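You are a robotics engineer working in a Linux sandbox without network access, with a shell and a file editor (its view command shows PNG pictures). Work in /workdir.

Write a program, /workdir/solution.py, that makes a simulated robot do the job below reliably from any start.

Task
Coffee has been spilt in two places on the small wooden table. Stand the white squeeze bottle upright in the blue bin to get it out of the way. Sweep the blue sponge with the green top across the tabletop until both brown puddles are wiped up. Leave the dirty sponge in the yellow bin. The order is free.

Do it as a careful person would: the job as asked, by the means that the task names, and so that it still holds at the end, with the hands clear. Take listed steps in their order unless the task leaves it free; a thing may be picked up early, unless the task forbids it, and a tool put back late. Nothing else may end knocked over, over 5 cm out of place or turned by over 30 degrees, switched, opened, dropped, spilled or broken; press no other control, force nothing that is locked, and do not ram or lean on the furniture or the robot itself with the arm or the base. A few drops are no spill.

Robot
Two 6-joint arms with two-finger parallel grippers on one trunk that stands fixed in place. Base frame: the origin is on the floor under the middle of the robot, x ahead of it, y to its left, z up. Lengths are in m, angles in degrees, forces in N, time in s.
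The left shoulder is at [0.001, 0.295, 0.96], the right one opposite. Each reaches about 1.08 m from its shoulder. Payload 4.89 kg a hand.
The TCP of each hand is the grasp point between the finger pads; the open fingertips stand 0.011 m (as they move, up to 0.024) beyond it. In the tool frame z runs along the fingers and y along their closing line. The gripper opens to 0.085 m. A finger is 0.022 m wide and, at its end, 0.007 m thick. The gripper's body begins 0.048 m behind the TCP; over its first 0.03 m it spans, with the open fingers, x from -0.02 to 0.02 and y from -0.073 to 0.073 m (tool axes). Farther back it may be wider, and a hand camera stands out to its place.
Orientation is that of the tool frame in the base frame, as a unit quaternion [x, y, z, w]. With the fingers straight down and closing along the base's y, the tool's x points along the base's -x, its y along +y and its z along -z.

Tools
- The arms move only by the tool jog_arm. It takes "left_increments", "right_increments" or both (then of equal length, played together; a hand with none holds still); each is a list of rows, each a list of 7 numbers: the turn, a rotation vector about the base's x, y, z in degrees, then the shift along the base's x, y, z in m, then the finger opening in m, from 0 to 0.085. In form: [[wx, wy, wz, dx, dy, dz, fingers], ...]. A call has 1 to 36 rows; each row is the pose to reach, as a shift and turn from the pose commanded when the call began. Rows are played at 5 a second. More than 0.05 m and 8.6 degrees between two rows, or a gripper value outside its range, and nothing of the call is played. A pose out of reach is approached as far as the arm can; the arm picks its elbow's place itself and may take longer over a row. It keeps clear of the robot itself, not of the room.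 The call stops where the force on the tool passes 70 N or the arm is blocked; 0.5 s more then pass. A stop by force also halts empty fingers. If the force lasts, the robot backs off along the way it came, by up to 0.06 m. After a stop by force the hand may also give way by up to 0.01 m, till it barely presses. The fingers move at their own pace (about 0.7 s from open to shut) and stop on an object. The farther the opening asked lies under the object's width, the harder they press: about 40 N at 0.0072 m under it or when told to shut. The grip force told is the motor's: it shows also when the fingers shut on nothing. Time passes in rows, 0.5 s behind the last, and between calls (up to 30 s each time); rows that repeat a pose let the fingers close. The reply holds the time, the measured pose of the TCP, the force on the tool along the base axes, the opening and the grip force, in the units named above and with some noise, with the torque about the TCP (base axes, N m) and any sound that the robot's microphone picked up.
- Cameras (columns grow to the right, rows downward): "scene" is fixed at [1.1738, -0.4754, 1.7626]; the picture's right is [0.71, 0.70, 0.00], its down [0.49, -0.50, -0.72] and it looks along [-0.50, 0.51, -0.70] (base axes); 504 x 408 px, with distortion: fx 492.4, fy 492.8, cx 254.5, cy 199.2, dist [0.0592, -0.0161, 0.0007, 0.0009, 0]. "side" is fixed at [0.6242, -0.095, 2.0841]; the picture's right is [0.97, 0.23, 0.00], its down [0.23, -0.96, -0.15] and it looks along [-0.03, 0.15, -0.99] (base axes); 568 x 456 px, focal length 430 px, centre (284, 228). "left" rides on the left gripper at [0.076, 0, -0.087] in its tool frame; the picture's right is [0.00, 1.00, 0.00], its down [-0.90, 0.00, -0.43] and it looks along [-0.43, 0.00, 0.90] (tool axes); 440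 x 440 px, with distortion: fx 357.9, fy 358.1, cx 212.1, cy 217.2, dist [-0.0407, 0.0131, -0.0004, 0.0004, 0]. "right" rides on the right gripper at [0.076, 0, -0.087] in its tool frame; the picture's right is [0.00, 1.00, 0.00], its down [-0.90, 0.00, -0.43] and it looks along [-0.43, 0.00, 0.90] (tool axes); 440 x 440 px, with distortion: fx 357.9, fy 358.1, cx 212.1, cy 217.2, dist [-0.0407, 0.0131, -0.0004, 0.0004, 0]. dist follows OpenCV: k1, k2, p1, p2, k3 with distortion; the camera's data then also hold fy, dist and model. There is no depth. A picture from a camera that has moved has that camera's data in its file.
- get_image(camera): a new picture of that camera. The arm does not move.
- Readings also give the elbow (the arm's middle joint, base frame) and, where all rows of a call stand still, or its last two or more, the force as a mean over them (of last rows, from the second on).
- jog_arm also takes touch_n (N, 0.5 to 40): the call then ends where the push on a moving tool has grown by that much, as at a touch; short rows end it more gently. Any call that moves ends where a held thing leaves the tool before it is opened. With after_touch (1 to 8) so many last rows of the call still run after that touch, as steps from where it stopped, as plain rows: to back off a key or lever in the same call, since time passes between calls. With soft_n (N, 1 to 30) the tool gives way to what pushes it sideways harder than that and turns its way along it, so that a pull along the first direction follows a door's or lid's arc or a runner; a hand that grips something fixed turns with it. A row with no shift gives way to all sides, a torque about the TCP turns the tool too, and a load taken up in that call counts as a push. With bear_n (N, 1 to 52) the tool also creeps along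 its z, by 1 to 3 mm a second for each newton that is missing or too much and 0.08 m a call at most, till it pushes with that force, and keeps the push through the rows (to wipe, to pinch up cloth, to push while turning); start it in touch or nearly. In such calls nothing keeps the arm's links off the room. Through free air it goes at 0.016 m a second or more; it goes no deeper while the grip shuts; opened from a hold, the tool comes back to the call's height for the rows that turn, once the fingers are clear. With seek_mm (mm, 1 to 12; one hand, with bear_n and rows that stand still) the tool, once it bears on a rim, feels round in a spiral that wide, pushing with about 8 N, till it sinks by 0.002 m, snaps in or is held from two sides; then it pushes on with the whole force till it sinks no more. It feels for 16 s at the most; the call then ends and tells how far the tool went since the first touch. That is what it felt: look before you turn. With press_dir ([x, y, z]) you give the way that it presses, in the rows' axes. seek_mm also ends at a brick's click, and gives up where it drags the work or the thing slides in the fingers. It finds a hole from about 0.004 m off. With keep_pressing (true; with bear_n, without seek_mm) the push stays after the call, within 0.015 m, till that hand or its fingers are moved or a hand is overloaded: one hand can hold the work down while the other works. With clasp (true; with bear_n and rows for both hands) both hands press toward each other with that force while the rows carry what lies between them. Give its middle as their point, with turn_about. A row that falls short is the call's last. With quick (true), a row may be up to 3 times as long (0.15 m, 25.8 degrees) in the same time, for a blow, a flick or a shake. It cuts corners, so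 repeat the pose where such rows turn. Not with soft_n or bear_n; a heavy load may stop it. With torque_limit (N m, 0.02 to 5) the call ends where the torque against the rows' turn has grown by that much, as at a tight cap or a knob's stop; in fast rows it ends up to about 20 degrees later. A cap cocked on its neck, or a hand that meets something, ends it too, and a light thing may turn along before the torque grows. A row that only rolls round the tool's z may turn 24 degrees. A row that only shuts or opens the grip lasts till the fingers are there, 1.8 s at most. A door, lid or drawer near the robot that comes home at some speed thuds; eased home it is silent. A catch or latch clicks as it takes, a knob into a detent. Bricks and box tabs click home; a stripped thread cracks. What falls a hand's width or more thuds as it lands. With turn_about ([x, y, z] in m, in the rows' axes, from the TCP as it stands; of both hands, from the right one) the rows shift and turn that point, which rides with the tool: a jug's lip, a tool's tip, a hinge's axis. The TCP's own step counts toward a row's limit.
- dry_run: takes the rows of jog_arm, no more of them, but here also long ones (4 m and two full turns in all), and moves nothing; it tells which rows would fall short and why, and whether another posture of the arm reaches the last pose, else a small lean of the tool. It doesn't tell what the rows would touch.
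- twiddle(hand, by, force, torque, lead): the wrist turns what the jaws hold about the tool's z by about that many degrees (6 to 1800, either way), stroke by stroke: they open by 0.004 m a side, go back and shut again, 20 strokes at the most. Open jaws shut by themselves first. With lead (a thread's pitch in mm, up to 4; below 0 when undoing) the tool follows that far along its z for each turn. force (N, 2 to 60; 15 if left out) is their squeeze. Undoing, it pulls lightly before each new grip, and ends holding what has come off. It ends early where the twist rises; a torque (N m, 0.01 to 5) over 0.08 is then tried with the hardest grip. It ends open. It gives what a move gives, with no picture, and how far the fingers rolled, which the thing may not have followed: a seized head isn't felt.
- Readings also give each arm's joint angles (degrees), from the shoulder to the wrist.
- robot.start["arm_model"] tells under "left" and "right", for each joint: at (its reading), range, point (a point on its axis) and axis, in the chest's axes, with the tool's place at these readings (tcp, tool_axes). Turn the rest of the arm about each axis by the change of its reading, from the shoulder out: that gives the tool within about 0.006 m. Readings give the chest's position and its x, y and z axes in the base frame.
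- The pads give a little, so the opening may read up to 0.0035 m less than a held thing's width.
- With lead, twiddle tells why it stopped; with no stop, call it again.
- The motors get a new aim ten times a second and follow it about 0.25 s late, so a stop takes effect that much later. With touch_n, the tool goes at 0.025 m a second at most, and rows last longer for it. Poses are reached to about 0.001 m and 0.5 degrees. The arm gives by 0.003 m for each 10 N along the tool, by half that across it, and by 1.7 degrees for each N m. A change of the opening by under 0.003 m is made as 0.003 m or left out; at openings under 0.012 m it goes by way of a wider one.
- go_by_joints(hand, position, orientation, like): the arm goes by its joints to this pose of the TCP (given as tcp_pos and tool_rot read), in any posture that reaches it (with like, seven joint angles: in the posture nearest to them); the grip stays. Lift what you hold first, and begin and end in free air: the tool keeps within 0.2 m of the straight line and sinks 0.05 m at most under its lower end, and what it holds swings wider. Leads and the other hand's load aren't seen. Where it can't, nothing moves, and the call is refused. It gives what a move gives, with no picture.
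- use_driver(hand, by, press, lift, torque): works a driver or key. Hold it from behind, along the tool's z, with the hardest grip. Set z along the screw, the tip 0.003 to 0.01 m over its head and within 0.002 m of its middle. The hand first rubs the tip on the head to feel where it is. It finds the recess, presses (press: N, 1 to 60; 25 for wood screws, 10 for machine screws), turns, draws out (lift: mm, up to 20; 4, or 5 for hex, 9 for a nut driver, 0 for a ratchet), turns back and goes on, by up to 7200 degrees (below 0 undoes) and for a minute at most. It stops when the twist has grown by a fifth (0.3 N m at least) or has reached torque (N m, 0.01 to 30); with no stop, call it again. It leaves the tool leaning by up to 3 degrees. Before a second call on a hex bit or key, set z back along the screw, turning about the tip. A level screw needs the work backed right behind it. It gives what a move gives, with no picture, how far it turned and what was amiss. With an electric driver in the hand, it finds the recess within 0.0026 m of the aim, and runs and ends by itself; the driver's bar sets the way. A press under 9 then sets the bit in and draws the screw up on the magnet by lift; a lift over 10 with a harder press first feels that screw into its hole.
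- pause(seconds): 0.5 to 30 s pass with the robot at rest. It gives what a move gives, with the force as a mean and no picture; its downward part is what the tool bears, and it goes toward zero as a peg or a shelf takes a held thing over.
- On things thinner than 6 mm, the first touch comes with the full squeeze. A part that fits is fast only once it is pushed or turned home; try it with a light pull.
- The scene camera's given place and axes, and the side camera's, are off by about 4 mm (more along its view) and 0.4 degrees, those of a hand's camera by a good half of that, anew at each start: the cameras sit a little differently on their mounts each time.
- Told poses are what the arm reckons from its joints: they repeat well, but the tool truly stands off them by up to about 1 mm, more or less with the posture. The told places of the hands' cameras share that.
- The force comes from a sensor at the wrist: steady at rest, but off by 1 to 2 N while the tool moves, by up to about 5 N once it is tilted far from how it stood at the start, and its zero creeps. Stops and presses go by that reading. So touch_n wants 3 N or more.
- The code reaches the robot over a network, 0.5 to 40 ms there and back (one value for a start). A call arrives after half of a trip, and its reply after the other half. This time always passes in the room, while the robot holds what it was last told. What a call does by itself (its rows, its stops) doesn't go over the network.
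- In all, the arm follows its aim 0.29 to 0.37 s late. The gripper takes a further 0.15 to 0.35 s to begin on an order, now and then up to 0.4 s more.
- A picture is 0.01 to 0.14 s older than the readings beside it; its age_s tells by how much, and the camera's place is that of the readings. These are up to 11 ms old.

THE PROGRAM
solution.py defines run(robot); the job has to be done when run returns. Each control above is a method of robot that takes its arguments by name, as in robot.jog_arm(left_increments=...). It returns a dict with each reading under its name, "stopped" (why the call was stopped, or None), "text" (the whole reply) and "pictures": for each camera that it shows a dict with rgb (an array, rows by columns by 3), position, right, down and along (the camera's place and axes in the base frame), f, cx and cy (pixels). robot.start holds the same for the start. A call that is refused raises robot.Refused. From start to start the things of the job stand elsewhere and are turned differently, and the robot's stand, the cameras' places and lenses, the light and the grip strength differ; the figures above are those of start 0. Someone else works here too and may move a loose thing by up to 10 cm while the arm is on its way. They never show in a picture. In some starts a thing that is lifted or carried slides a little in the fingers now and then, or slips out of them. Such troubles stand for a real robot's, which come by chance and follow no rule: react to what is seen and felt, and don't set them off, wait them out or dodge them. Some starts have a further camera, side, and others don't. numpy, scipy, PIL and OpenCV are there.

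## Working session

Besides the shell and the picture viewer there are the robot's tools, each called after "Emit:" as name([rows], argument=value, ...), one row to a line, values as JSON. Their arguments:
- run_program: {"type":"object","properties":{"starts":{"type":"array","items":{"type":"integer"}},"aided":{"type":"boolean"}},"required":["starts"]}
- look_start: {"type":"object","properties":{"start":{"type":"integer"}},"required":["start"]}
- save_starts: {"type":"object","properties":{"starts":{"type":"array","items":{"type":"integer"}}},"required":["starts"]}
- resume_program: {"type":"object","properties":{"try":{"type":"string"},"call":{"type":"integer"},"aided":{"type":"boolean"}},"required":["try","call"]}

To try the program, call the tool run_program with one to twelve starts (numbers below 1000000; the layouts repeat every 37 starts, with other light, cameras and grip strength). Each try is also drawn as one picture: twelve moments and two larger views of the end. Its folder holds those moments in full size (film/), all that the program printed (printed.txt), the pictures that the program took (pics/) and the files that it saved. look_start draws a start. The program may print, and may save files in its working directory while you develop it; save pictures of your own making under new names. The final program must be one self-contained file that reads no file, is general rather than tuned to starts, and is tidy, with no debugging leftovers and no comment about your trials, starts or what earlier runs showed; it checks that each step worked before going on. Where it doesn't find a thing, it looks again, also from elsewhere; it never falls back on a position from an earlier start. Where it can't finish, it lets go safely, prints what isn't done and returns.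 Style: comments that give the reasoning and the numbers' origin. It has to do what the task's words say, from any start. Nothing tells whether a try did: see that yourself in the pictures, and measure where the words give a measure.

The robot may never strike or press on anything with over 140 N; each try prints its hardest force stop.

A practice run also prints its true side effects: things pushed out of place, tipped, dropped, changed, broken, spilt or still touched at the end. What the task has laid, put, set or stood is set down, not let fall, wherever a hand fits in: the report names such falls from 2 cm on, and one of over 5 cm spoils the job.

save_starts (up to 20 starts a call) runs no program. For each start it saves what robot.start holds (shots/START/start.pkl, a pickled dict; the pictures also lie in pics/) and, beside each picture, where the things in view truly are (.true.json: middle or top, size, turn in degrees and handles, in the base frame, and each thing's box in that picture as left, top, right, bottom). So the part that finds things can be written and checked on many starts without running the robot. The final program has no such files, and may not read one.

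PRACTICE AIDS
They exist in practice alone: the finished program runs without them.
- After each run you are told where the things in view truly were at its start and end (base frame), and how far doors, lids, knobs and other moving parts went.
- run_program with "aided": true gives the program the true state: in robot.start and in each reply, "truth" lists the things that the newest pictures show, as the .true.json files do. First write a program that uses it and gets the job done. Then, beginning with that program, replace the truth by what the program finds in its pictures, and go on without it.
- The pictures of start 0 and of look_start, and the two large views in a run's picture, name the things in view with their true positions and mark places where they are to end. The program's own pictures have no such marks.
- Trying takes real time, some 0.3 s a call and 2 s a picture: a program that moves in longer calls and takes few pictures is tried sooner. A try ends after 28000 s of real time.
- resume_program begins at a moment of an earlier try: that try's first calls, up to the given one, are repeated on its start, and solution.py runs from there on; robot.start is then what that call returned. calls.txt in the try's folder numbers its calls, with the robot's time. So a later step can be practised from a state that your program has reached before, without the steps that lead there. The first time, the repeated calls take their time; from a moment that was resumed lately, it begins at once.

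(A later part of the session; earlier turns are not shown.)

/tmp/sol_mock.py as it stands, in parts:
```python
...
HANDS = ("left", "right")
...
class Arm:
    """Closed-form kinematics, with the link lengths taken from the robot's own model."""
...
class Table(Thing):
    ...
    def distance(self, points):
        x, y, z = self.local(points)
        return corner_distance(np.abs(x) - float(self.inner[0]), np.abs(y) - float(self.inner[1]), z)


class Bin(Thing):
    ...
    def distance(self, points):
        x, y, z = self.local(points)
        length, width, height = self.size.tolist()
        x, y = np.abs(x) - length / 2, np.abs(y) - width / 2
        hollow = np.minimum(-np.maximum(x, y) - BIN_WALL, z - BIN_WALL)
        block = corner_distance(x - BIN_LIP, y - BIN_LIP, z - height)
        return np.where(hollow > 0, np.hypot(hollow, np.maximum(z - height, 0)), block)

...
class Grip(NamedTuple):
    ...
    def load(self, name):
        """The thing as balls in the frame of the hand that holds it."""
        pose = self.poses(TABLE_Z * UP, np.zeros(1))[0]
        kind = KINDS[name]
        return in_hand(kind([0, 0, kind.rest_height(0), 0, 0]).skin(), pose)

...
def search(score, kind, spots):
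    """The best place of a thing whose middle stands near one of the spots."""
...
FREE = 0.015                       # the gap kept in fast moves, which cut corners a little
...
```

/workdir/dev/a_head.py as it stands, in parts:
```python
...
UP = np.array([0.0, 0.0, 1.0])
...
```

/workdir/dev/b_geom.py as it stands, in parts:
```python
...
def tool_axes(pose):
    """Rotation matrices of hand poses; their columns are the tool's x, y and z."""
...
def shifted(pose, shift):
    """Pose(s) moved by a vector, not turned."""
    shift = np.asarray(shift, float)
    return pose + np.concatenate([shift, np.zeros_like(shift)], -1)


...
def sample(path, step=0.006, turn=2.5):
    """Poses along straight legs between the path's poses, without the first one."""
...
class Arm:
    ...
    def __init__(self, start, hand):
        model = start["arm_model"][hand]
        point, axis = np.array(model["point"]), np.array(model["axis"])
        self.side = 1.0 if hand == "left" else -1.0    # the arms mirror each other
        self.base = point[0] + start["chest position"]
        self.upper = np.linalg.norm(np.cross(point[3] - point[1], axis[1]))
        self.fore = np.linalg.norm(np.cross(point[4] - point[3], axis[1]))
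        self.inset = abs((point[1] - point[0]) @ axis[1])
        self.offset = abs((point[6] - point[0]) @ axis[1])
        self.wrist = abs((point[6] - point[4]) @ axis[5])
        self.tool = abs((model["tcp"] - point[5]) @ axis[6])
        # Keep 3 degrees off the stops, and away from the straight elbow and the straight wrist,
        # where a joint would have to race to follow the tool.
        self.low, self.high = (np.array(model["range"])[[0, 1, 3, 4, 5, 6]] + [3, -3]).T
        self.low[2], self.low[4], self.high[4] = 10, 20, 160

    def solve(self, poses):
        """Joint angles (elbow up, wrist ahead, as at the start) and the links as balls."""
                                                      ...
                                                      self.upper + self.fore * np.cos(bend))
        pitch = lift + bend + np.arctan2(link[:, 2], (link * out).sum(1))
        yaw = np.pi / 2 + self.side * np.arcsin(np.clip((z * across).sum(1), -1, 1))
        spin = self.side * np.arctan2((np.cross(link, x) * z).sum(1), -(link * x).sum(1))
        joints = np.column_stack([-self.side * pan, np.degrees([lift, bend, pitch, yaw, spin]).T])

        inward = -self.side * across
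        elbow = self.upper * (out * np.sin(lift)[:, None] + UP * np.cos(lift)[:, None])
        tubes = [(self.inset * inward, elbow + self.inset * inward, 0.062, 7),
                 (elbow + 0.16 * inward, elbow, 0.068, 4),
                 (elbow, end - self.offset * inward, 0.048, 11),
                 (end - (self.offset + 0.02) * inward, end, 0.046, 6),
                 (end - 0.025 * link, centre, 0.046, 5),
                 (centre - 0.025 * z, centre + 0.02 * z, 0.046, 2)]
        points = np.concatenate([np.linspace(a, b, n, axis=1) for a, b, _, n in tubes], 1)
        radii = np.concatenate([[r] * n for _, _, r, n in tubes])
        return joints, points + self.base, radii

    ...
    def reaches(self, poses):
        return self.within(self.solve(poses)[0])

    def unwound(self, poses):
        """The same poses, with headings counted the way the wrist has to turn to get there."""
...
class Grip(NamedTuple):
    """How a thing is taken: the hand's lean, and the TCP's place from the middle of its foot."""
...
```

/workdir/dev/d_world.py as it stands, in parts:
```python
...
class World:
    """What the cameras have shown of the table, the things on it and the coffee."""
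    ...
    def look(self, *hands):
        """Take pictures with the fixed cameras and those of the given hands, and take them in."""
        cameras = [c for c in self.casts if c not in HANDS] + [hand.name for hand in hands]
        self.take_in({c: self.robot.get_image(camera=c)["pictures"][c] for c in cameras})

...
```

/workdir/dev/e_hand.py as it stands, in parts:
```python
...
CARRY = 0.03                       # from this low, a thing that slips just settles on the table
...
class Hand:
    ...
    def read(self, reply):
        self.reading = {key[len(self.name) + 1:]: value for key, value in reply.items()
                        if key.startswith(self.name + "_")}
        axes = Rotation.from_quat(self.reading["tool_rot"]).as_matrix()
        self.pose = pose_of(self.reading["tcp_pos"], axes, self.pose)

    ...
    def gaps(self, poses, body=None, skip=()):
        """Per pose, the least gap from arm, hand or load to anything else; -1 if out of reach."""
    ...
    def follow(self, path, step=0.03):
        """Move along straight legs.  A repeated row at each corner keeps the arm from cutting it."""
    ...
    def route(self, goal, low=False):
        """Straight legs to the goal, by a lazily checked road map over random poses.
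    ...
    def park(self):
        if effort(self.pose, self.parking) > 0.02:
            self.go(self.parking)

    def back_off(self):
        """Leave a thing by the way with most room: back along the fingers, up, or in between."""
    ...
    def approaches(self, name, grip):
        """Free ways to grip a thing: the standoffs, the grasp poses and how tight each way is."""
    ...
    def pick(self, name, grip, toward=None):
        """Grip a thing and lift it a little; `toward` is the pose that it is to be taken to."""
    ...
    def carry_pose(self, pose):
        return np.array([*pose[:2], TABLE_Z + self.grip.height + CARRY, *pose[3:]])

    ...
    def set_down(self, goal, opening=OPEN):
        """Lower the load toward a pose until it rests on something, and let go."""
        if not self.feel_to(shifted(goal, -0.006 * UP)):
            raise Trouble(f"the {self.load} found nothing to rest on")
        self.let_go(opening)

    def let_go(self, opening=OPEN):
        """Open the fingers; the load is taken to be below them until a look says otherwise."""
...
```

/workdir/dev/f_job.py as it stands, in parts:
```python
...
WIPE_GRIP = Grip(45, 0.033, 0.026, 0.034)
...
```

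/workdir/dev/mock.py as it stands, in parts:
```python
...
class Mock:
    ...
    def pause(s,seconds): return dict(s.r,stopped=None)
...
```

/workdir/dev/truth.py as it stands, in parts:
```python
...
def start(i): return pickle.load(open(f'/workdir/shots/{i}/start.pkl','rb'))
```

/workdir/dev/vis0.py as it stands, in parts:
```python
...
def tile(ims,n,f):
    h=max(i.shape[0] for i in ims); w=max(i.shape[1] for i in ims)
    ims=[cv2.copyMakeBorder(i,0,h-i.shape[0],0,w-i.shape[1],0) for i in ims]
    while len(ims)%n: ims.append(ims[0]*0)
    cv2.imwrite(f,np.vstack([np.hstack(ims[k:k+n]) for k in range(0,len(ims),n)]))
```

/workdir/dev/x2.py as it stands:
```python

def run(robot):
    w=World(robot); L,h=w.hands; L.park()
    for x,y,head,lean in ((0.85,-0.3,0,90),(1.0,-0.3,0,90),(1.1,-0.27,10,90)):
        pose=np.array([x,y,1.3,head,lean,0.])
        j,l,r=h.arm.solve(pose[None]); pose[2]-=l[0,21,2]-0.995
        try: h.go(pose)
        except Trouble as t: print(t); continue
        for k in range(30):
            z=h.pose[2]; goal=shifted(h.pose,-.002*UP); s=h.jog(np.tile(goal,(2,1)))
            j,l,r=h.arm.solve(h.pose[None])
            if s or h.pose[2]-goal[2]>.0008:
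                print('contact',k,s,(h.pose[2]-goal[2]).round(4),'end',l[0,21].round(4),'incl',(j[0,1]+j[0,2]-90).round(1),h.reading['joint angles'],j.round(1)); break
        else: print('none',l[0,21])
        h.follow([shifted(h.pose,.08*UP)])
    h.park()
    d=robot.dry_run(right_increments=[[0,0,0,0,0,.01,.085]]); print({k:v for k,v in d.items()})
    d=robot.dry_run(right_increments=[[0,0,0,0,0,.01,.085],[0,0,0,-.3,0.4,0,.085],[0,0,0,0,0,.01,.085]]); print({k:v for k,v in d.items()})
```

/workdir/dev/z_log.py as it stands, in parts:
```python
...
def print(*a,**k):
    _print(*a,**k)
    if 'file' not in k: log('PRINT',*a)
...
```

```bash
cd /workdir/dev && cat > lib.py <<'E'
import sys,time; sys.path.insert(0,'/workdir/dev')
_src=''.join(open('/workdir/dev/'+f).read() for f in('a_head.py','b_geom.py','c_view.py','d_world.py','e_hand.py','f_job.py'))
open('/tmp/sol_lib.py','w').write(_src); exec(compile(_src,'/tmp/sol_lib.py','exec'))
from truth import *
np.set_printoptions(suppress=True,linewidth=200)
class R0:
    def __init__(s,i): s.start=start(i)
E
python - <<'E'
from lib import *
w=World(R0(28)); h=w.hands[1]; print(h.arm.base)
for x,y,head,lean in ((0.85,-0.3,0,90),(1.0,-0.3,0,90),(1.1,-0.27,10,90),(.85,-.25,30,75),(.95,-.2,35,75),(1.03,-.17,40,75)):
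    pose=np.array([x,y,1.3,head,lean,0.]); j,l,r=h.arm.solve(pose[None]); pose[2]-=l[0,21,2]-0.995;  j,l,r=h.arm.solve(pose[None])
    print(pose,h.gaps(pose[None]),j.round(0),l[0,21].round(3),h.route(pose) is not None)
E
```

```text
[ 0.06   -0.4201  0.9599]
[ 0.85       -0.3         1.09495667  0.         90.          0.        ] [-1.] [[ -1.  41.  96. 227.  89. 180.]] [ 0.605 -0.434  0.995] False
[ 1.         -0.3         1.09495667  0.         90.          0.        ] [-1.] [[ -1.  57.  63. 210.  89. 180.]] [ 0.755 -0.434  0.995] False
[ 1.1        -0.27        1.09495667 10.         90.          0.        ] [-1.] [[ -2.  76.  24. 190.  78. 180.]] [ 0.857 -0.446  0.995] False
[ 0.85       -0.25        1.02700113 30.         75.          0.        ] [0.01446221] [[ -8.  41.  97. 208.  54. 169.]] [ 0.597 -0.495  0.995] True
[ 0.95       -0.2         1.02686326 35.         75.          0.        ] [0.02536363] [[ -4.  52.  72. 196.  53. 168.]] [ 0.717 -0.465  0.995] True
[ 1.03       -0.17        1.02630743 40.         75.          0.        ] [-0.01918333] [[ -2.  65.  46. 181.  49. 167.]] [ 0.811 -0.453  0.995] True
```

```bash
cd /workdir/dev && python - <<'E'
from lib import *
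w=World(R0(28)); h=w.hands[1]
for x,y,head,lean in ((.85,-.22,30,80),(.95,-.2,35,75),(1.05,-.23,30,80),(1.07,-.25,30,80),(.75,-.1,50,80)):
    pose=np.array([x,y,1.3,head,lean,0.]); j,l,r=h.arm.solve(pose[None]); pose[2]-=l[0,21,2]-0.995;  j,l,r=h.arm.solve(pose[None])
    print(pose,[ (n,(t.distance(l-[0,0,.04])-r).min().round(3)) for n,t in w.things.items()],h.gaps(pose[None]),j.round(0),l[0,21].round(3))
E
```

```text
[ 0.85       -0.22        1.05067779 30.         80.          0.        ] [('table', np.float64(-0.015)), ('blue', np.float64(0.042)), ('yellow', np.float64(0.217)), ('bottle', np.float64(0.084)), ('sponge', np.float64(0.127))] [-1.] [[ -5.  42.  95. 214.  55. 173.]] [ 0.61  -0.471  0.995]
[ 0.95       -0.2         1.02686326 35.         75.          0.        ] [('table', np.float64(-0.015)), ('blue', np.float64(0.071)), ('yellow', np.float64(0.14)), ('bottle', np.float64(0.04)), ('sponge', np.float64(0.101))] [0.02536363] [[ -4.  52.  72. 196.  53. 168.]] [ 0.717 -0.465  0.995]
[ 1.05       -0.23        1.05071023 30.         80.          0.        ] [('table', np.float64(-0.015)), ('blue', np.float64(0.058)), ('yellow', np.float64(0.059)), ('bottle', np.float64(-0.027)), ('sponge', np.float64(0.056))] [-1.] [[ -5.  66.  45. 189.  56. 173.]] [ 0.812 -0.481  0.995]
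[ 1.07      -0.25       1.0506392 30.        80.         0.       ] [('table', np.float64(-0.015)), ('blue', np.float64(0.033)), ('yellow', np.float64(0.034)), ('bottle', np.float64(-0.038)), ('sponge', np.float64(0.039))] [-1.] [[ -6.  69.  38. 185.  55. 173.]] [ 0.829 -0.5    0.995]
[ 0.75       -0.1         1.04942088 50.         80.          0.        ] [('table', np.float64(-0.015)), ('blue', np.float64(0.08)), ('yellow', np.float64(0.28)), ('bottle', np.float64(0.011)), ('sponge', np.float64(0.102))] [0.01142515] [[  0.  38. 102. 215.  41. 168.]] [ 0.571 -0.417  0.995]
```

```bash
cd /workdir/dev && sed -i 's/((0.85,-0.3,0,90),(1.0,-0.3,0,90),(1.1,-0.27,10,90))/((.85,-.23,33,77),(.95,-.2,35,75),(.99,-.25,32,77))/; /dry_run/d' x2.py && cat >> x2.py <<'E'
    # self-collision survey by dry runs from the parking pose
    rng=np.random.default_rng(1); out=[]
    import pickle
    for hand in w.hands:
      n=0
      while n<260:
        p=np.array([rng.uniform(.15,.6),hand.arm.side*rng.uniform(-.25,.7),rng.uniform(.95,1.3),rng.uniform(0,360),rng.choice([0,25,45,55,68,-25,-55]),0.])
        p=hand.arm.unwound(p[None])[0]; up=np.array([*p[:2],1.28,p[3],0,0]); P=sample([hand.pose,up,p],.02,5)
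        if not hand.arm.reaches(P).all(): continue
        P=P[np.linspace(0,len(P)-1,36).astype(int)]; n+=1
        turns=Rotation.from_matrix(tool_axes(P)@tool_axes(hand.pose).T)
        rows=np.column_stack([turns.as_rotvec(degrees=True),P[:,:3]-hand.pose[:3],np.full(len(P),.085)])
        try: t=robot.dry_run(**{hand.name+'_increments':rows.tolist()})['text']
        except robot.Refused as e: t='REF '+str(e)
        out.append((hand.name,P,t))
    pickle.dump(out,open('survey.pkl','wb'))
E
cat a_head.py b_geom.py c_view.py d_world.py e_hand.py x2.py > ../solution.py
```

```text
(no output)
```

Emit:
run_program(starts=[28], aided=true)

```text
start 28: the program ran to its end; ended at 82 s after 576 calls; force stops 0; side effects: bench sponge was laid on the spill, not wiped over it; picture: runs/020_start28/film.png
truly, at the start (base frame, m): squeeze bottle middle [0.479, -0.25, 1.0], turned 18.0 degrees; parts bin middle [0.512, -0.641, 0.955], turned -109.0 degrees; sponge middle [0.342, -0.412, 0.916]; reject cell bin middle [0.926, -0.652, 0.945], turned 139.0 degrees
truly, at the end (base frame, m): squeeze bottle middle [0.479, -0.25, 1.0], turned 18.0 degrees; parts bin middle [0.512, -0.641, 0.955], turned -109.0 degrees; sponge middle [0.342, -0.412, 0.916]; reject cell bin middle [0.926, -0.652, 0.945], turned 139.0 degrees
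contact 14 None 0.0016 end [ 0.6066 -0.4871  0.9666] incl 49.5 [-7.0, 44.2, 0.0, 95.3, 212.8, 51.5, 169.1] [[ -7.   44.2  95.3 212.8  51.4 169.1]]
contact 14 None 0.0021 end [ 0.717  -0.4648  0.9654] incl 37.5 [-3.9, 54.9, 0.0, 72.6, 199.0, 52.7, 168.3] [[ -3.9  54.9  72.6 199.   52.8 168.3]]
contact 15 None 0.0028 end [ 0.7453 -0.5035  0.9649] incl 33.4 [-7.0, 58.7, 0.0, 64.7, 197.1, 52.3, 169.8] [[ -6.9  58.7  64.7 197.   52.3 169.8]]
```

```bash
cd /workdir/dev && python - <<'E'
from lib import *
import pickle,re,collections
S=pickle.load(open('/workdir/runs/020_start28/survey.pkl','rb'))
c=collections.Counter(re.sub(r'[-\d.]+','#',t)[:150] for _,_,t in S)
for k,v in c.most_common(8): print(v,k)
print([t for _,_,t in S if 'every' not in t][3][:900])
for i in (0,8,26,28,32,25,30): print(i,Arm(start(i),'right').base.round(3),start(i)['chest position'])
E
```

```text
450 every row is in reach
6 left hand would fall short: row #, #, #, #, #, #, #, #, # (row #: joint # at its end (# is at the shoulder); short by # m and # degrees; another postu
5 left hand would fall short: row # (row #: the arm would meet the robot's body; short by # m and # degrees; no clear posture reaches the last pose from
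4 right hand would fall short: row #, #, #, #, #, #, #, #, # (row #: joint # at its end (# is at the shoulder); short by # m and # degrees; another post
4 right hand would fall short: row #, #, #, #, #, #, #, #, #, #, #, #, # (row #: joint # at its end (# is at the shoulder); short by # m and # degrees; 
3 left hand would fall short: row #, # (row #: the arm would meet the robot's body; short by # m and # degrees; no clear posture reaches the last pose f
2 left hand would fall short: row # (row #: the arm would meet the other arm; short by # m and # degrees; no clear posture reaches the last pose from he
2 left hand would fall short: row #, #, #, #, #, #, #, #, #, #, #, #, #, # (row #: joint # at its end (# is at the shoulder); short by # m and # degrees
left hand would fall short: row 35, 36 (row 35: the arm would meet the robot's body; short by 0.008 m and 3.0 degrees; no clear posture reaches the last pose from here; it does with the tool turned by [11.0, 0.0, -10.0] degrees about the base axes)
0 [ 0.06 -0.42  0.96] [0.0, -0.0001, 0.96]
8 [ 0.06 -0.42  0.96] [0.0001, -0.0001, 0.9599]
26 [ 0.06 -0.42  0.96] [-0.0001, 0.0, 0.9601]
28 [ 0.06 -0.42  0.96] [0.0, -0.0001, 0.9599]
32 [ 0.06 -0.42  0.96] [0.0, 0.0001, 0.9598]
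25 [ 0.06 -0.42  0.96] [-0.0001, 0.0001, 0.9599]
30 [ 0.06 -0.42  0.96] [-0.0, 0.0001, 0.9599]
```

```bash
cd /workdir/dev && cat > t_self.py <<'E'
from lib import *
import pickle,re,collections
S=pickle.load(open('/workdir/runs/020_start28/survey.pkl','rb'))
w=World(R0(28)); w.things={}
for h in w.hands: h.pose=h.parking
rows=[]
for name,P,t in S:
    h=w.hands[HANDS.index(name)]; g=h.gaps(P)
    if 'every' in t: rows.append(('ok',g.min())); continue
    m=re.search(r'\(row (\d+): ([^;]*); short by ([\d.]+) m and ([\d.]+)',t); k=int(m[1])-1
    j,l,r=h.arm.solve(P[[k]]); why=m[2][-22:]
    if 'joint' in m[2]: rows.append(('joint',g.min())); continue
    el=l[0,6]; 
    rows.append((why,g[:k+1].min()))
    if len(sys.argv)>1 or g[:k+1].min()>0: print(name[0],why[-9:],m[3],'gap',g[max(k-1,0)].round(3),g[k].round(3),P[k].round(2),j[0].round(0),'elbow',el.round(2),'mastd',np.hypot(el[0]+.08,el[1]).round(3))
for k in {r[0] for r in rows}:
    v=np.array([r[1] for r in rows if r[0]==k]); print(k,len(v),'neg',(v<=0).sum(),'<FREE',(v<=FREE).sum())
E
python t_self.py
```

```text
l ot's body 0.019 gap 0.05 0.05 [ 0.47  0.54  1.05 77.48 68.    0.  ] [  -6.    4.  137.  180.  151. -132.] elbow [0.1  0.29 1.38] mastd 0.341
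l ot's body 0.008 gap 0.05 0.05 [  0.32   0.69   1.11 107.93  63.14   0.  ] [ -34.  -16.  137.  150.  149. -123.] elbow [0.04 0.24 1.37] mastd 0.27
l ot's body 0.019 gap 0.024 0.021 [  0.22   0.43   1.13 103.61   0.     0.  ] [ -60.  -57.  120.   63.   90. -136.] elbow [0.   0.04 1.19] mastd 0.092
l ot's body 0.018 gap 0.05 0.05 [ 0.52 -0.04  1.12 35.25 68.    0.  ] [ 53.  24.  87. 114. 158. -94.] elbow [0.05 0.2  1.35] mastd 0.239
l other arm 0.007 gap 0.031 0.008 [ 0.3  -0.14  1.11 39.51 45.    0.  ] [ 69.  26.  70.  77. 132. -64.] elbow [-0.    0.2   1.34] mastd 0.213
l s posture 0.007 gap 0.05 0.05 [  0.15   0.24   1.25 273.07  25.     0.  ] [-47. -56.  97.  23.  72.  43.] elbow [-0.08  0.07  1.2 ] mastd 0.069
l ot's body 0.005 gap 0.05 0.018 [  0.33   0.47   1.22 201.55 -30.     0.  ] [-61. -56. 116.  84.  72. -35.] elbow [0.01 0.04 1.2 ] mastd 0.098
l s posture 0.005 gap 0.005 0.007 [  0.18   0.37   1.28 324.27   0.     0.  ] [-68. -53.  91.  38.  90.  76.] elbow [0.06 0.05 1.21] mastd 0.148
l ot's body 0.006 gap 0.05 0.05 [  0.3    0.19   1.12 116.91 -55.     0.  ] [ -38.  -63.  134.   56.   36. -108.] elbow [-0.16  0.08  1.15] mastd 0.11
l s posture 0.013 gap 0.05 0.05 [  0.17   0.48   1.28 231.81   0.     0.  ] [-119.  -53.   91.   38.   90.  -68.] elbow [0.35 0.19 1.21] mastd 0.469
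l ot's body 0.018 gap 0.05 0.05 [ 0.55  0.17  1.1  54.61 68.    0.  ] [ 36.  13. 104. 116. 158. -88.] elbow [0.06 0.25 1.37] mastd 0.286
l other arm 0.015 gap 0.021 0.001 [ 0.31 -0.14  1.09 20.87 42.31  0.  ] [ 69.  18.  87. 104. 132. -90.] elbow [-0.02  0.25  1.36] mastd 0.257
l ot's body 0.004 gap 0.05 0.05 [ 0.4   0.48  0.99 73.68 60.    0.  ] [   2.   -6.  148.  165.  147. -117.] elbow [0.01 0.28 1.38] mastd 0.298
r s posture 0.004 gap 0.05 0.05 [ 0.26 -0.26  1.26 25.95 40.    0.  ] [-33. -64. 112.  71.  57. 128.] elbow [-0.19 -0.1   1.14] mastd 0.142
r ot's body 0.0 gap 0.05 0.05 [  0.35  -0.37   1.28 303.09  68.     0.  ] [  28.  -32.  118.   97.  158. -103.] elbow [-0.2  -0.41  1.32] mastd 0.424
r s posture 0.004 gap 0.05 0.05 [ 0.16 -0.51  1.28 30.99 -0.01  0.01] [-131.  -53.   91.   38.   90.   18.] elbow [ 0.39 -0.25  1.21] mastd 0.53
r ot's body 0.005 gap 0.05 0.05 [  0.59  -0.04   1.21 333.58  68.     0.  ] [  42.   17.   93.  153.  149. -137.] elbow [ 0.06 -0.24  1.37] mastd 0.274
r s posture 0.012 gap 0.05 0.05 [  0.3   -0.26   1.13 195.89 -50.     0.  ] [-29. -81. 142. 101.  57. -32.] elbow [-0.24 -0.1   1.03] mastd 0.189
r ot's body 0.017 gap 0.05 0.05 [  0.42  -0.4    1.12 177.76 -50.     0.  ] [-42. -56. 145. 131.  61. -28.] elbow [-0.11 -0.08  1.2 ] mastd 0.089
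r ot's body 0.007 gap 0.041 0.02 [  0.16  -0.28   1.1  106.09  16.07   0.  ] [-35. -63. 122.  46.  80.  38.] elbow [-0.17 -0.09  1.15] mastd 0.127
r other arm 0.008 gap 0.005 0.007 [  0.16   0.12   1.24 211.32 -15.     0.  ] [69.  2. 78. 92. 99. 37.] elbow [-0.06 -0.36  1.38] mastd 0.359
r ot's body 0.006 gap 0.041 0.016 [  0.24  -0.28   1.06 222.96 -21.15   0.  ] [-37. -71. 133.  66.  69. -79.] elbow [-0.18 -0.07  1.1 ] mastd 0.121
r other arm 0.014 gap 0.014 0.014 [  0.21   0.11   1.04 173.   -20.     0.  ] [ 69.   8. 100. 113. 109.  75.] elbow [-0.05 -0.32  1.38] mastd 0.319
r ot's body 0.012 gap 0.016 0.008 [  0.2   -0.41   1.22 284.4    0.     0.  ] [ -65.  -54.  103.   49.   90. -170.] elbow [ 0.04 -0.05  1.21] mastd 0.131
r ot's body 0.007 gap 0.05 0.05 [  0.22  -0.45   1.23 277.7   15.     0.  ] [ -47.  -52.  108.   68.   99. -145.] elbow [-0.07 -0.08  1.22] mastd 0.081
r s posture 0.005 gap 0.047 0.017 [  0.19  -0.4    1.28 184.27  -0.04   0.06] [-79. -53.  91.  38.  90. -84.] elbow [ 0.13 -0.06  1.21] mastd 0.22
r s posture 0.01 gap 0.05 0.05 [  0.18  -0.44   1.28 109.22   0.     0.  ] [-97. -53.  91.  38.  90. -26.] elbow [ 0.24 -0.1   1.21] mastd 0.335
joint 31 neg 4 <FREE 6
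 meet the robot's body 18 neg 3 <FREE 4
ok 450 neg 5 <FREE 15
pose from this posture 9 neg 1 <FREE 2
uld meet the other arm 12 neg 8 <FREE 12
```

```bash
cd /workdir/dev && python - <<'E'
from lib import *
import pickle,re,collections
S=pickle.load(open('/workdir/runs/020_start28/survey.pkl','rb'))
w=World(R0(28)); w.things={}
n=0
for name,P,t in S:
    h=w.hands[HANDS.index(name)]
    m=re.search(r'\(row (\d+): ([^;]*); short by ([\d.]+) m and ([\d.]+)',t)
    if m and 'joint' in m[2]:
        k=int(m[1])-1; j=h.arm.solve(P)[0]; n+=1
        if n%3==0: print(name[0],k,m[2][:20],m[3],m[4],j[k-1].round(0),j[k].round(0),j[-1].round(0),np.abs(np.diff(j,axis=0)).max().round(0))
J=np.concatenate([w.hands[HANDS.index(n)].arm.solve(P)[0] for n,P,t in S if 'every' in t]); print(J.min(0),J.max(0))
E
```

```text
l 27 joint 6 at its end ( 0.003 32.0 [  35.   -4.   73.   69.   90. -145.] [  37.   -1.   71.   70.   90. -152.] [  49.  -16.  118.  144.  111. -158.] 18.0
l 24 joint 6 at its end ( 0.005 50.0 [  51.    2.   68.   70.   90. -127.] [  54.    5.   64.   69.   90. -134.] [  68.   -1.   95.  137.  104. -165.] 16.0
l 34 joint 6 at its end ( 0.002 44.0 [-43.   5.  64.  69.  90. 136.] [-43.   6.  63.  69.  90. 140.] [-43.   5.  70.  75.  90. 140.] 10.0
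l 27 joint 6 at its end ( 0.001 18.0 [-14.   3.  66.  69.  90. 157.] [-13.   5.  65.  69.  90. 167.] [-21. -20. 125. 158.  73. 167.] 18.0
l 21 joint 6 at its end ( 0.005 51.0 [  52.   -8.   77.   69.   90. -127.] [  55.   -5.   75.   69.   90. -134.] [  74.   16.  137.  205.  111. -165.] 20.0
r 30 joint 6 at its end ( 0.004 39.0 [  37.   10.   58.   68.   90. -137.] [  39.   14.   53.   68.   90. -145.] [  35.   29.   38.   44.   79. -156.] 9.0
r 26 joint 6 at its end ( 0.002 80.0 [-77. -39.  93.  54.  90. 101.] [-79. -39.  93.  53.  90. 104.] [-45. -13.  96.  33. 117. 159.] 11.0
r 23 joint 6 at its end ( 0.001 40.0 [-37. -19.  85.  66.  90. 135.] [-37. -18.  84.  66.  90. 145.] [-65. -65. 156. 153.  54. 163.] 13.0
r 23 joint 6 at its end ( 0.003 31.0 [  24.  -13.   81.   68.   90. -146.] [  27.  -12.   80.   68.   90. -153.] [  41.   -9.  151.  196.  103. -170.] 26.0
r 24 joint 6 at its end ( 0.002 59.0 [-60. -29.  90.  61.  90. 117.] [-61. -29.  90.  61.  90. 125.] [-167.  -59.  114.   -9.   59.   14.] 37.0
[-148.6404986   -70.41492939   11.83897402   -2.44955737   22.1080022  -169.73226978] [ 83.4740897   56.15592208 158.98140928 218.86606741 156.2491784  171.31982838]
```

```bash
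cd /workdir/runs && python - <<'E'
import glob,re,numpy as np
for d in sorted(glob.glob('01[0-3]_start*'),key=lambda d:int(d.split('start')[1])):
    try: L=open(d+'/log.txt').read().split('\n')
    except: continue
    last={}
    for l in L:
        if 'LOOK' in l:
            for n,v in re.findall(r"'(\w+)': '(\[[^\]]*\])'",l):
                v=np.array(eval(v))
                if n in last and last[n] is not None and np.hypot(*(v-last[n])[:2])>.02: print(d,l[:11],n,last[n][:2],v[:2])
                last[n]=v
        m=re.search(r'> pick \w+ (\w+)',l)
        if 'bearing' in l or 'sweep' in l: last['bottle' if 'bearing' in l else 'sponge']=None
        if 'let_go' in l: last['bottle']=last['sponge']=None
E
grep -E "bearing|Trouble|TRUE squ|go |set_down|feel" 013_start34/log.txt | cut -c1-130 | sed -n 3,26p
```

```text
013_start26  191.0 #87  bottle [ 0.723 -0.248] [ 0.701 -0.258]
013_start26  210.8 #97  bottle [ 0.701 -0.258] [ 0.704 -0.281]
013_start28  181.2 #104 blue [ 0.514 -0.64 ] [ 0.568 -0.597]
   7.9 #2 > go left [0.755, -0.059, 1.157, 280.0, 45.0, 0.0]
  13.9 #4    TRUE squeeze bottle [0.521, -0.101, 1.0] 116.0 0
  13.9 #6 > go left [0.424, -0.119, 1.091, 10.0, 55.0, 0.0]
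  32.6 #13 feel_to left [0.521, -0.102, 1.022, 10.0, 55.0, 0.0] -> False (0.0)
  37.5 #16 bearing left -> -3.650 (0.0)
  37.5 #16 > go left [0.635, -0.167, 1.052, 0.0, 55.0, 0.0]
  39.9 #18    TRUE squeeze bottle [0.635, -0.167, 1.029] 105.0 0
  41.4 #21 bearing left -> -2.290 (0.0)
  41.4 #21 PRINT Trouble: the bottle has slid down in the fingers
  41.4 #21 > go left [0.646, -0.162, 1.052, 0.0, 55.0, 0.0]
  42.6 #22 > set_down left [0.646, -0.162, 1.022, 0.0, 55.0, 0.0]
  45.7 #23 feel_to left [0.646, -0.162, 1.016, 0.0, 55.0, 0.0] -> True (0.0)
  45.7 #23 > let_go left 0.085
  50.8 #26    TRUE squeeze bottle [0.646, -0.161, 1.0] 105.0 0
  50.8 #28 > go left [0.628, -0.168, 1.157, -20.0, 45.0, 0.0]
  53.5 #32 > go left [0.547, -0.163, 1.091, 0.0, 55.0, 0.0]
  63.4 #38 feel_to left [0.646, -0.163, 1.022, 0.0, 55.0, 0.0] -> False (0.0)
  68.3 #41 bearing left -> -2.560 (0.0)
  68.3 #41 > go left [0.633, -0.169, 1.052, 0.0, 55.0, 0.0]
  69.5 #43    TRUE squeeze bottle [0.634, -0.169, 1.03] 105.0 0
  71.0 #46 bearing left -> -2.050 (0.0)
  75.5 #47 > set_down left [0.784, -0.225, 1.026, 0.0, 55.0, 0.0]
  78.7 #48 feel_to left [0.784, -0.225, 1.02, 0.0, 55.0, 0.0] -> True (0.0)
  78.7 #48 > let_go left 0.085
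```

```bash
cd /workdir/runs && for d in 01[0-3]_start*; do [ -f $d/log.txt ] && echo -n "${d#*start}:" && grep bearing $d/log.txt | awk '{printf " %.1f",$6}' && echo -n " | "; done; echo; python - <<'E'
import glob,re,sys,cv2,json
sys.path.insert(0,'/workdir/dev'); from vis0 import tile
ims=[]
for r in ('011_start0','011_start7','013_start34','012_start14','012_start25','013_start30','012_start18','013_start33'):
    fs=[f for f in sorted(glob.glob(r+'/pics/*.png')) if re.search('left|right',f)][2:]
    L=open(r+'/log.txt').read().split('\n'); k=0
    for l in L:
        if 'bearing' in l: break
        k+= 'LOOK' in l
    im=cv2.imread(fs[k-1]); cv2.putText(im,r,(5,20),0,.6,(0,0,255),2); ims.append(im)
tile(ims,4,'/workdir/dev/v.png')
E
```

```text
0: -0.4 -0.3 | 10: -3.1 -2.5 | 11: -0.5 -0.2 | 12: -3.3 -2.9 | 13: -1.8 -1.2 | 2: -1.7 -1.6 | 3: 0.5 0.8 | 5: -1.1 -1.0 | 6: -1.7 -1.1 | 7: 1.0 9.1 1.4 1.6 | 8: 2.7 3.5 | 9: -2.5 -1.7 | 14: -3.5 -2.7 | 15: -0.3 -0.6 | 16: -1.6 -1.8 | 17: 0.2 0.8 | 18: -1.4 -1.3 | 19: -3.1 -2.7 | 20: 1.9 2.0 | 21: -3.0 -2.5 | 22: -3.6 -3.7 | 23: -4.3 -4.2 | 24: -3.7 -3.8 | 25: 0.1 -0.5 | 26: -3.6 -3.0 | 27: 0.6 0.8 | 28: | 29: -2.3 -2.5 | 30: 1.0 1.4 | 31: -1.5 -1.4 | 32: | 33: -1.2 -1.1 | 34: -3.6 -2.3 -2.6 -2.0 | 35: -0.9 -1.4 | 36: -2.1 -2.2 | 
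```

View /workdir/dev/v.png

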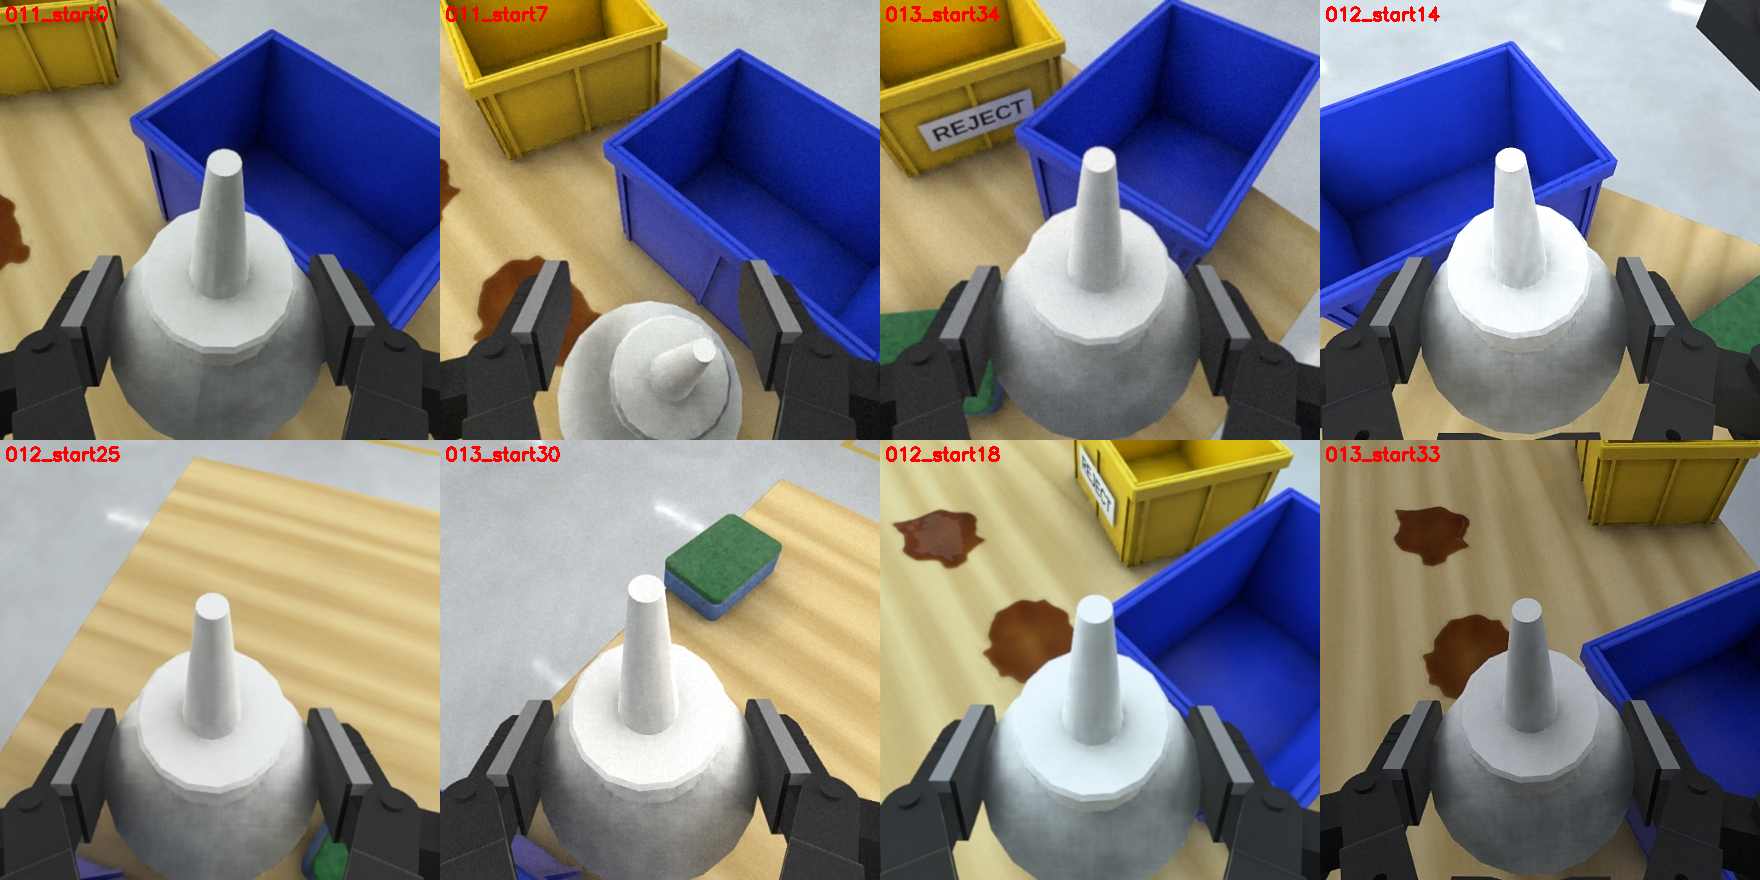

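```bash
cd /workdir/dev && python - <<'E'
import re
s=open('b_geom.py').read()
old=s[s.index("        tubes = ["):s.index("        points = np.concatenate([np.linspace(a, b, n, axis=1)")]
new='''        # The links meet things sooner than their looks suggest: the forearm's end touches 67 mm
        # from its axis and the upper arm at 83 mm.  The radii add 7 mm for the model's error.
        tubes = [(self.inset * inward, elbow + self.inset * inward, 0.09, 8),
                 (elbow + 0.1 * inward, elbow, 0.074, 3),
                 (elbow, end - self.offset * inward, 0.074, 11),
                 (end - (self.offset + 0.02) * inward, end, 0.058, 6),
                 (end - 0.025 * link, centre, 0.058, 5),
                 (centre - 0.025 * z, centre + 0.02 * z, 0.058, 2)]
'''
s=s.replace(old,new)
s=s.replace("self.low[2], self.low[4], self.high[4] = 10, 20, 160","self.low[2], self.low[4], self.high[4] = 10, 20, 142")
open('b_geom.py','w').write(s)
E
cat > x3.py <<'E'

def run(robot):
    w=World(robot)
    for h in w.hands: h.park()
    for name,tn,grip in (('bottle','squeeze bottle',Grip(68,.095,0,.058)),('sponge','sponge',WIPE_GRIP)):
      try:
        h=max(w.hands,key=lambda h:len(h.approaches(name,grip)[0])); h.pick(name,grip)
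        p=shifted(h.pose,.02*UP); last=None; out=[]; t0=None
        for k in range(16):
            h.follow([shifted(p,(k%2)*.03*UP)],.006)
            r=robot.get_image(camera=h.name) if k==0 else robot.pause(seconds=.5)
            c=[np.array(t['centre']) for t in r['truth'] if t['name']==tn]
            if not c: out.append('?'); continue
            d=(c[0]-h.pose[:3])*1000
            if last is None or np.abs(d-last).max()>1.5: out.append(f"t{r.get('t',0):.0f} {d.round(0).tolist()} w{h.reading['gripper_width']:.4f}"); last=d
        print(name,out)
        h.set_down(shifted(h.carry_pose(h.pose),-CARRY*UP)); h.back_off(); w.look(h)
      except Trouble as t:
        print(name,out,t); h.let_go(); h.back_off(); w.look(h)
E
cat a_head.py b_geom.py c_view.py d_world.py e_hand.py f_job.py x3.py > ../solution.py
```

```text
(no output)
```

Emit:
run_program(starts=[0,7,44,37,14,20], aided=true)

```text
start 0: the program crashed; ended at 7 s after 2 calls; force stops 0; side effects: bench sponge was laid on the spill, not wiped over it; picture: runs/021_start0/film.png
truly, at the start (base frame, m): squeeze bottle middle [0.41, -0.023, 1.0], turned 88.0 degrees; parts bin middle [0.793, -0.181, 0.955], turned 54.0 degrees; sponge middle [0.517, -0.108, 0.916]; reject cell bin middle [0.997, 0.101, 0.945], turned -161.0 degrees
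truly, at the end (base frame, m): squeeze bottle middle [0.41, -0.023, 1.0], turned 88.0 degrees; parts bin middle [0.793, -0.181, 0.955], turned 54.0 degrees; sponge middle [0.517, -0.108, 0.916]; reject cell bin middle [0.997, 0.101, 0.945], turned -161.0 degrees
Traceback (most recent call last):
  File "solution.py", line 1391, in run
    h=max(w.hands,key=lambda h:len(h.approaches(name,grip)[0])); h.pick(name,grip)
                                                                 ~~~~~~^^^^^^^^^^^
  File "solution.py", line 934, in pick
    raise Trouble(f"the {self.name} hand cannot get at the {name}")
<run_path>.Trouble: the left hand cannot get at the bottle

During handling of the above exception, another exception occurred:

Traceback (most recent call last):
  File "solution.py", line 1403, in run
    print(name,out,t); h.let_go(); h.back_off(); w.look(h)
               ^^^
UnboundLocalError: cannot access local variable 'out' where it is not associated with a value

start 7: the program crashed; ended at 7 s after 2 calls; force stops 0; side effects: bench sponge was laid on the spill, not wiped over it; picture: runs/021_start7/film.png
truly, at the start (base frame, m): squeeze bottle middle [0.508, 0.132, 1.0], turned -55.0 degrees; parts bin middle [0.831, -0.06, 0.955], turned 45.0 degrees; sponge middle [0.651, -0.169, 0.916]; reject cell bin middle [1.023, 0.111, 0.945], turned 117.0 degrees
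truly, at the end (base frame, m): squeeze bottle middle [0.508, 0.132, 1.0], turned -55.0 degrees; parts bin middle [0.831, -0.06, 0.955], turned 45.0 degrees; sponge middle [0.651, -0.169, 0.916]; reject cell bin middle [1.023, 0.111, 0.945], turned 117.0 degrees
Traceback (most recent call last):
  File "solution.py", line 1391, in run
    h=max(w.hands,key=lambda h:len(h.approaches(name,grip)[0])); h.pick(name,grip)
                                                                 ~~~~~~^^^^^^^^^^^
  File "solution.py", line 934, in pick
    raise Trouble(f"the {self.name} hand cannot get at the {name}")
<run_path>.Trouble: the left hand cannot get at the bottle

During handling of the above exception, another exception occurred:

Traceback (most recent call last):
  File "solution.py", line 1403, in run
    print(name,out,t); h.let_go(); h.back_off(); w.look(h)
               ^^^
UnboundLocalError: cannot access local variable 'out' where it is not associated with a value

start 44: the program crashed; ended at 8 s after 2 calls; force stops 0; side effects: bench sponge was laid on the spill, not wiped over it; picture: runs/021_start44/film.png
truly, at the start (base frame, m): squeeze bottle middle [0.508, 0.132, 1.0], turned -55.0 degrees; parts bin middle [0.831, -0.06, 0.955], turned 45.0 degrees; sponge middle [0.651, -0.169, 0.916]; reject cell bin middle [1.023, 0.111, 0.945], turned 117.0 degrees
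truly, at the end (base frame, m): squeeze bottle middle [0.508, 0.132, 1.0], turned -55.0 degrees; parts bin middle [0.831, -0.06, 0.955], turned 45.0 degrees; sponge middle [0.651, -0.169, 0.916]; reject cell bin middle [1.023, 0.111, 0.945], turned 117.0 degrees
Traceback (most recent call last):
  File "solution.py", line 1391, in run
    h=max(w.hands,key=lambda h:len(h.approaches(name,grip)[0])); h.pick(name,grip)
                                                                 ~~~~~~^^^^^^^^^^^
  File "solution.py", line 934, in pick
    raise Trouble(f"the {self.name} hand cannot get at the {name}")
<run_path>.Trouble: the left hand cannot get at the bottle

During handling of the above exception, another exception occurred:

Traceback (most recent call last):
  File "solution.py", line 1403, in run
    print(name,out,t); h.let_go(); h.back_off(); w.look(h)
               ^^^
UnboundLocalError: cannot access local variable 'out' where it is not associated with a value

start 37: the program crashed; ended at 8 s after 2 calls; force stops 0; side effects: bench sponge was laid on the spill, not wiped over it; picture: runs/021_start37/film.png
truly, at the start (base frame, m): squeeze bottle middle [0.41, -0.023, 1.0], turned 88.0 degrees; parts bin middle [0.793, -0.181, 0.955], turned 54.0 degrees; sponge middle [0.517, -0.108, 0.916]; reject cell bin middle [0.997, 0.101, 0.945], turned -161.0 degrees
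truly, at the end (base frame, m): squeeze bottle middle [0.41, -0.023, 1.0], turned 88.0 degrees; parts bin middle [0.793, -0.181, 0.955], turned 54.0 degrees; sponge middle [0.517, -0.108, 0.916]; reject cell bin middle [0.997, 0.101, 0.945], turned -161.0 degrees
Traceback (most recent call last):
  File "solution.py", line 1391, in run
    h=max(w.hands,key=lambda h:len(h.approaches(name,grip)[0])); h.pick(name,grip)
                                                                 ~~~~~~^^^^^^^^^^^
  File "solution.py", line 934, in pick
    raise Trouble(f"the {self.name} hand cannot get at the {name}")
<run_path>.Trouble: the left hand cannot get at the bottle

During handling of the above exception, another exception occurred:

Traceback (most recent call last):
  File "solution.py", line 1403, in run
    print(name,out,t); h.let_go(); h.back_off(); w.look(h)
               ^^^
UnboundLocalError: cannot access local variable 'out' where it is not associated with a value

start 14: the program crashed; ended at 8 s after 2 calls; force stops 0; side effects: bench sponge was laid on the spill, not wiped over it; picture: runs/021_start14/film.png
truly, at the start (base frame, m): squeeze bottle middle [0.647, 0.135, 1.0], turned -160.0 degrees; parts bin middle [0.723, -0.162, 0.955], turned -171.0 degrees; sponge middle [0.551, -0.005, 0.916]; reject cell bin middle [1.006, 0.086, 0.945], turned 71.0 degrees
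truly, at the end (base frame, m): squeeze bottle middle [0.647, 0.135, 1.0], turned -160.0 degrees; parts bin middle [0.723, -0.162, 0.955], turned -171.0 degrees; sponge middle [0.551, -0.005, 0.916]; reject cell bin middle [1.006, 0.086, 0.945], turned 71.0 degrees
Traceback (most recent call last):
  File "solution.py", line 1391, in run
    h=max(w.hands,key=lambda h:len(h.approaches(name,grip)[0])); h.pick(name,grip)
                                                                 ~~~~~~^^^^^^^^^^^
  File "solution.py", line 934, in pick
    raise Trouble(f"the {self.name} hand cannot get at the {name}")
<run_path>.Trouble: the left hand cannot get at the bottle

During handling of the above exception, another exception occurred:

Traceback (most recent call last):
  File "solution.py", line 1403, in run
    print(name,out,t); h.let_go(); h.back_off(); w.look(h)
               ^^^
UnboundLocalError: cannot access local variable 'out' where it is not associated with a value

start 20: the program crashed; ended at 8 s after 2 calls; force stops 0; side effects: bench sponge was laid on the spill, not wiped over it; picture: runs/021_start20/film.png
truly, at the start (base frame, m): squeeze bottle middle [0.525, -0.087, 1.0], turned -65.0 degrees; parts bin middle [0.78, -0.189, 0.955], turned -113.0 degrees; sponge middle [0.622, -0.022, 0.916]; reject cell bin middle [1.034, 0.092, 0.945], turned -67.0 degrees
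truly, at the end (base frame, m): squeeze bottle middle [0.525, -0.087, 1.0], turned -65.0 degrees; parts bin middle [0.78, -0.189, 0.955], turned -113.0 degrees; sponge middle [0.622, -0.022, 0.916]; reject cell bin middle [1.034, 0.092, 0.945], turned -67.0 degrees
Traceback (most recent call last):
  File "solution.py", line 1391, in run
    h=max(w.hands,key=lambda h:len(h.approaches(name,grip)[0])); h.pick(name,grip)
                                                                 ~~~~~~^^^^^^^^^^^
  File "solution.py", line 934, in pick
    raise Trouble(f"the {self.name} hand cannot get at the {name}")
<run_path>.Trouble: the left hand cannot get at the bottle

During handling of the above exception, another exception occurred:

Traceback (most recent call last):
  File "solution.py", line 1403, in run
    print(name,out,t); h.let_go(); h.back_off(); w.look(h)
               ^^^
UnboundLocalError: cannot access local variable 'out' where it is not associated with a value
```

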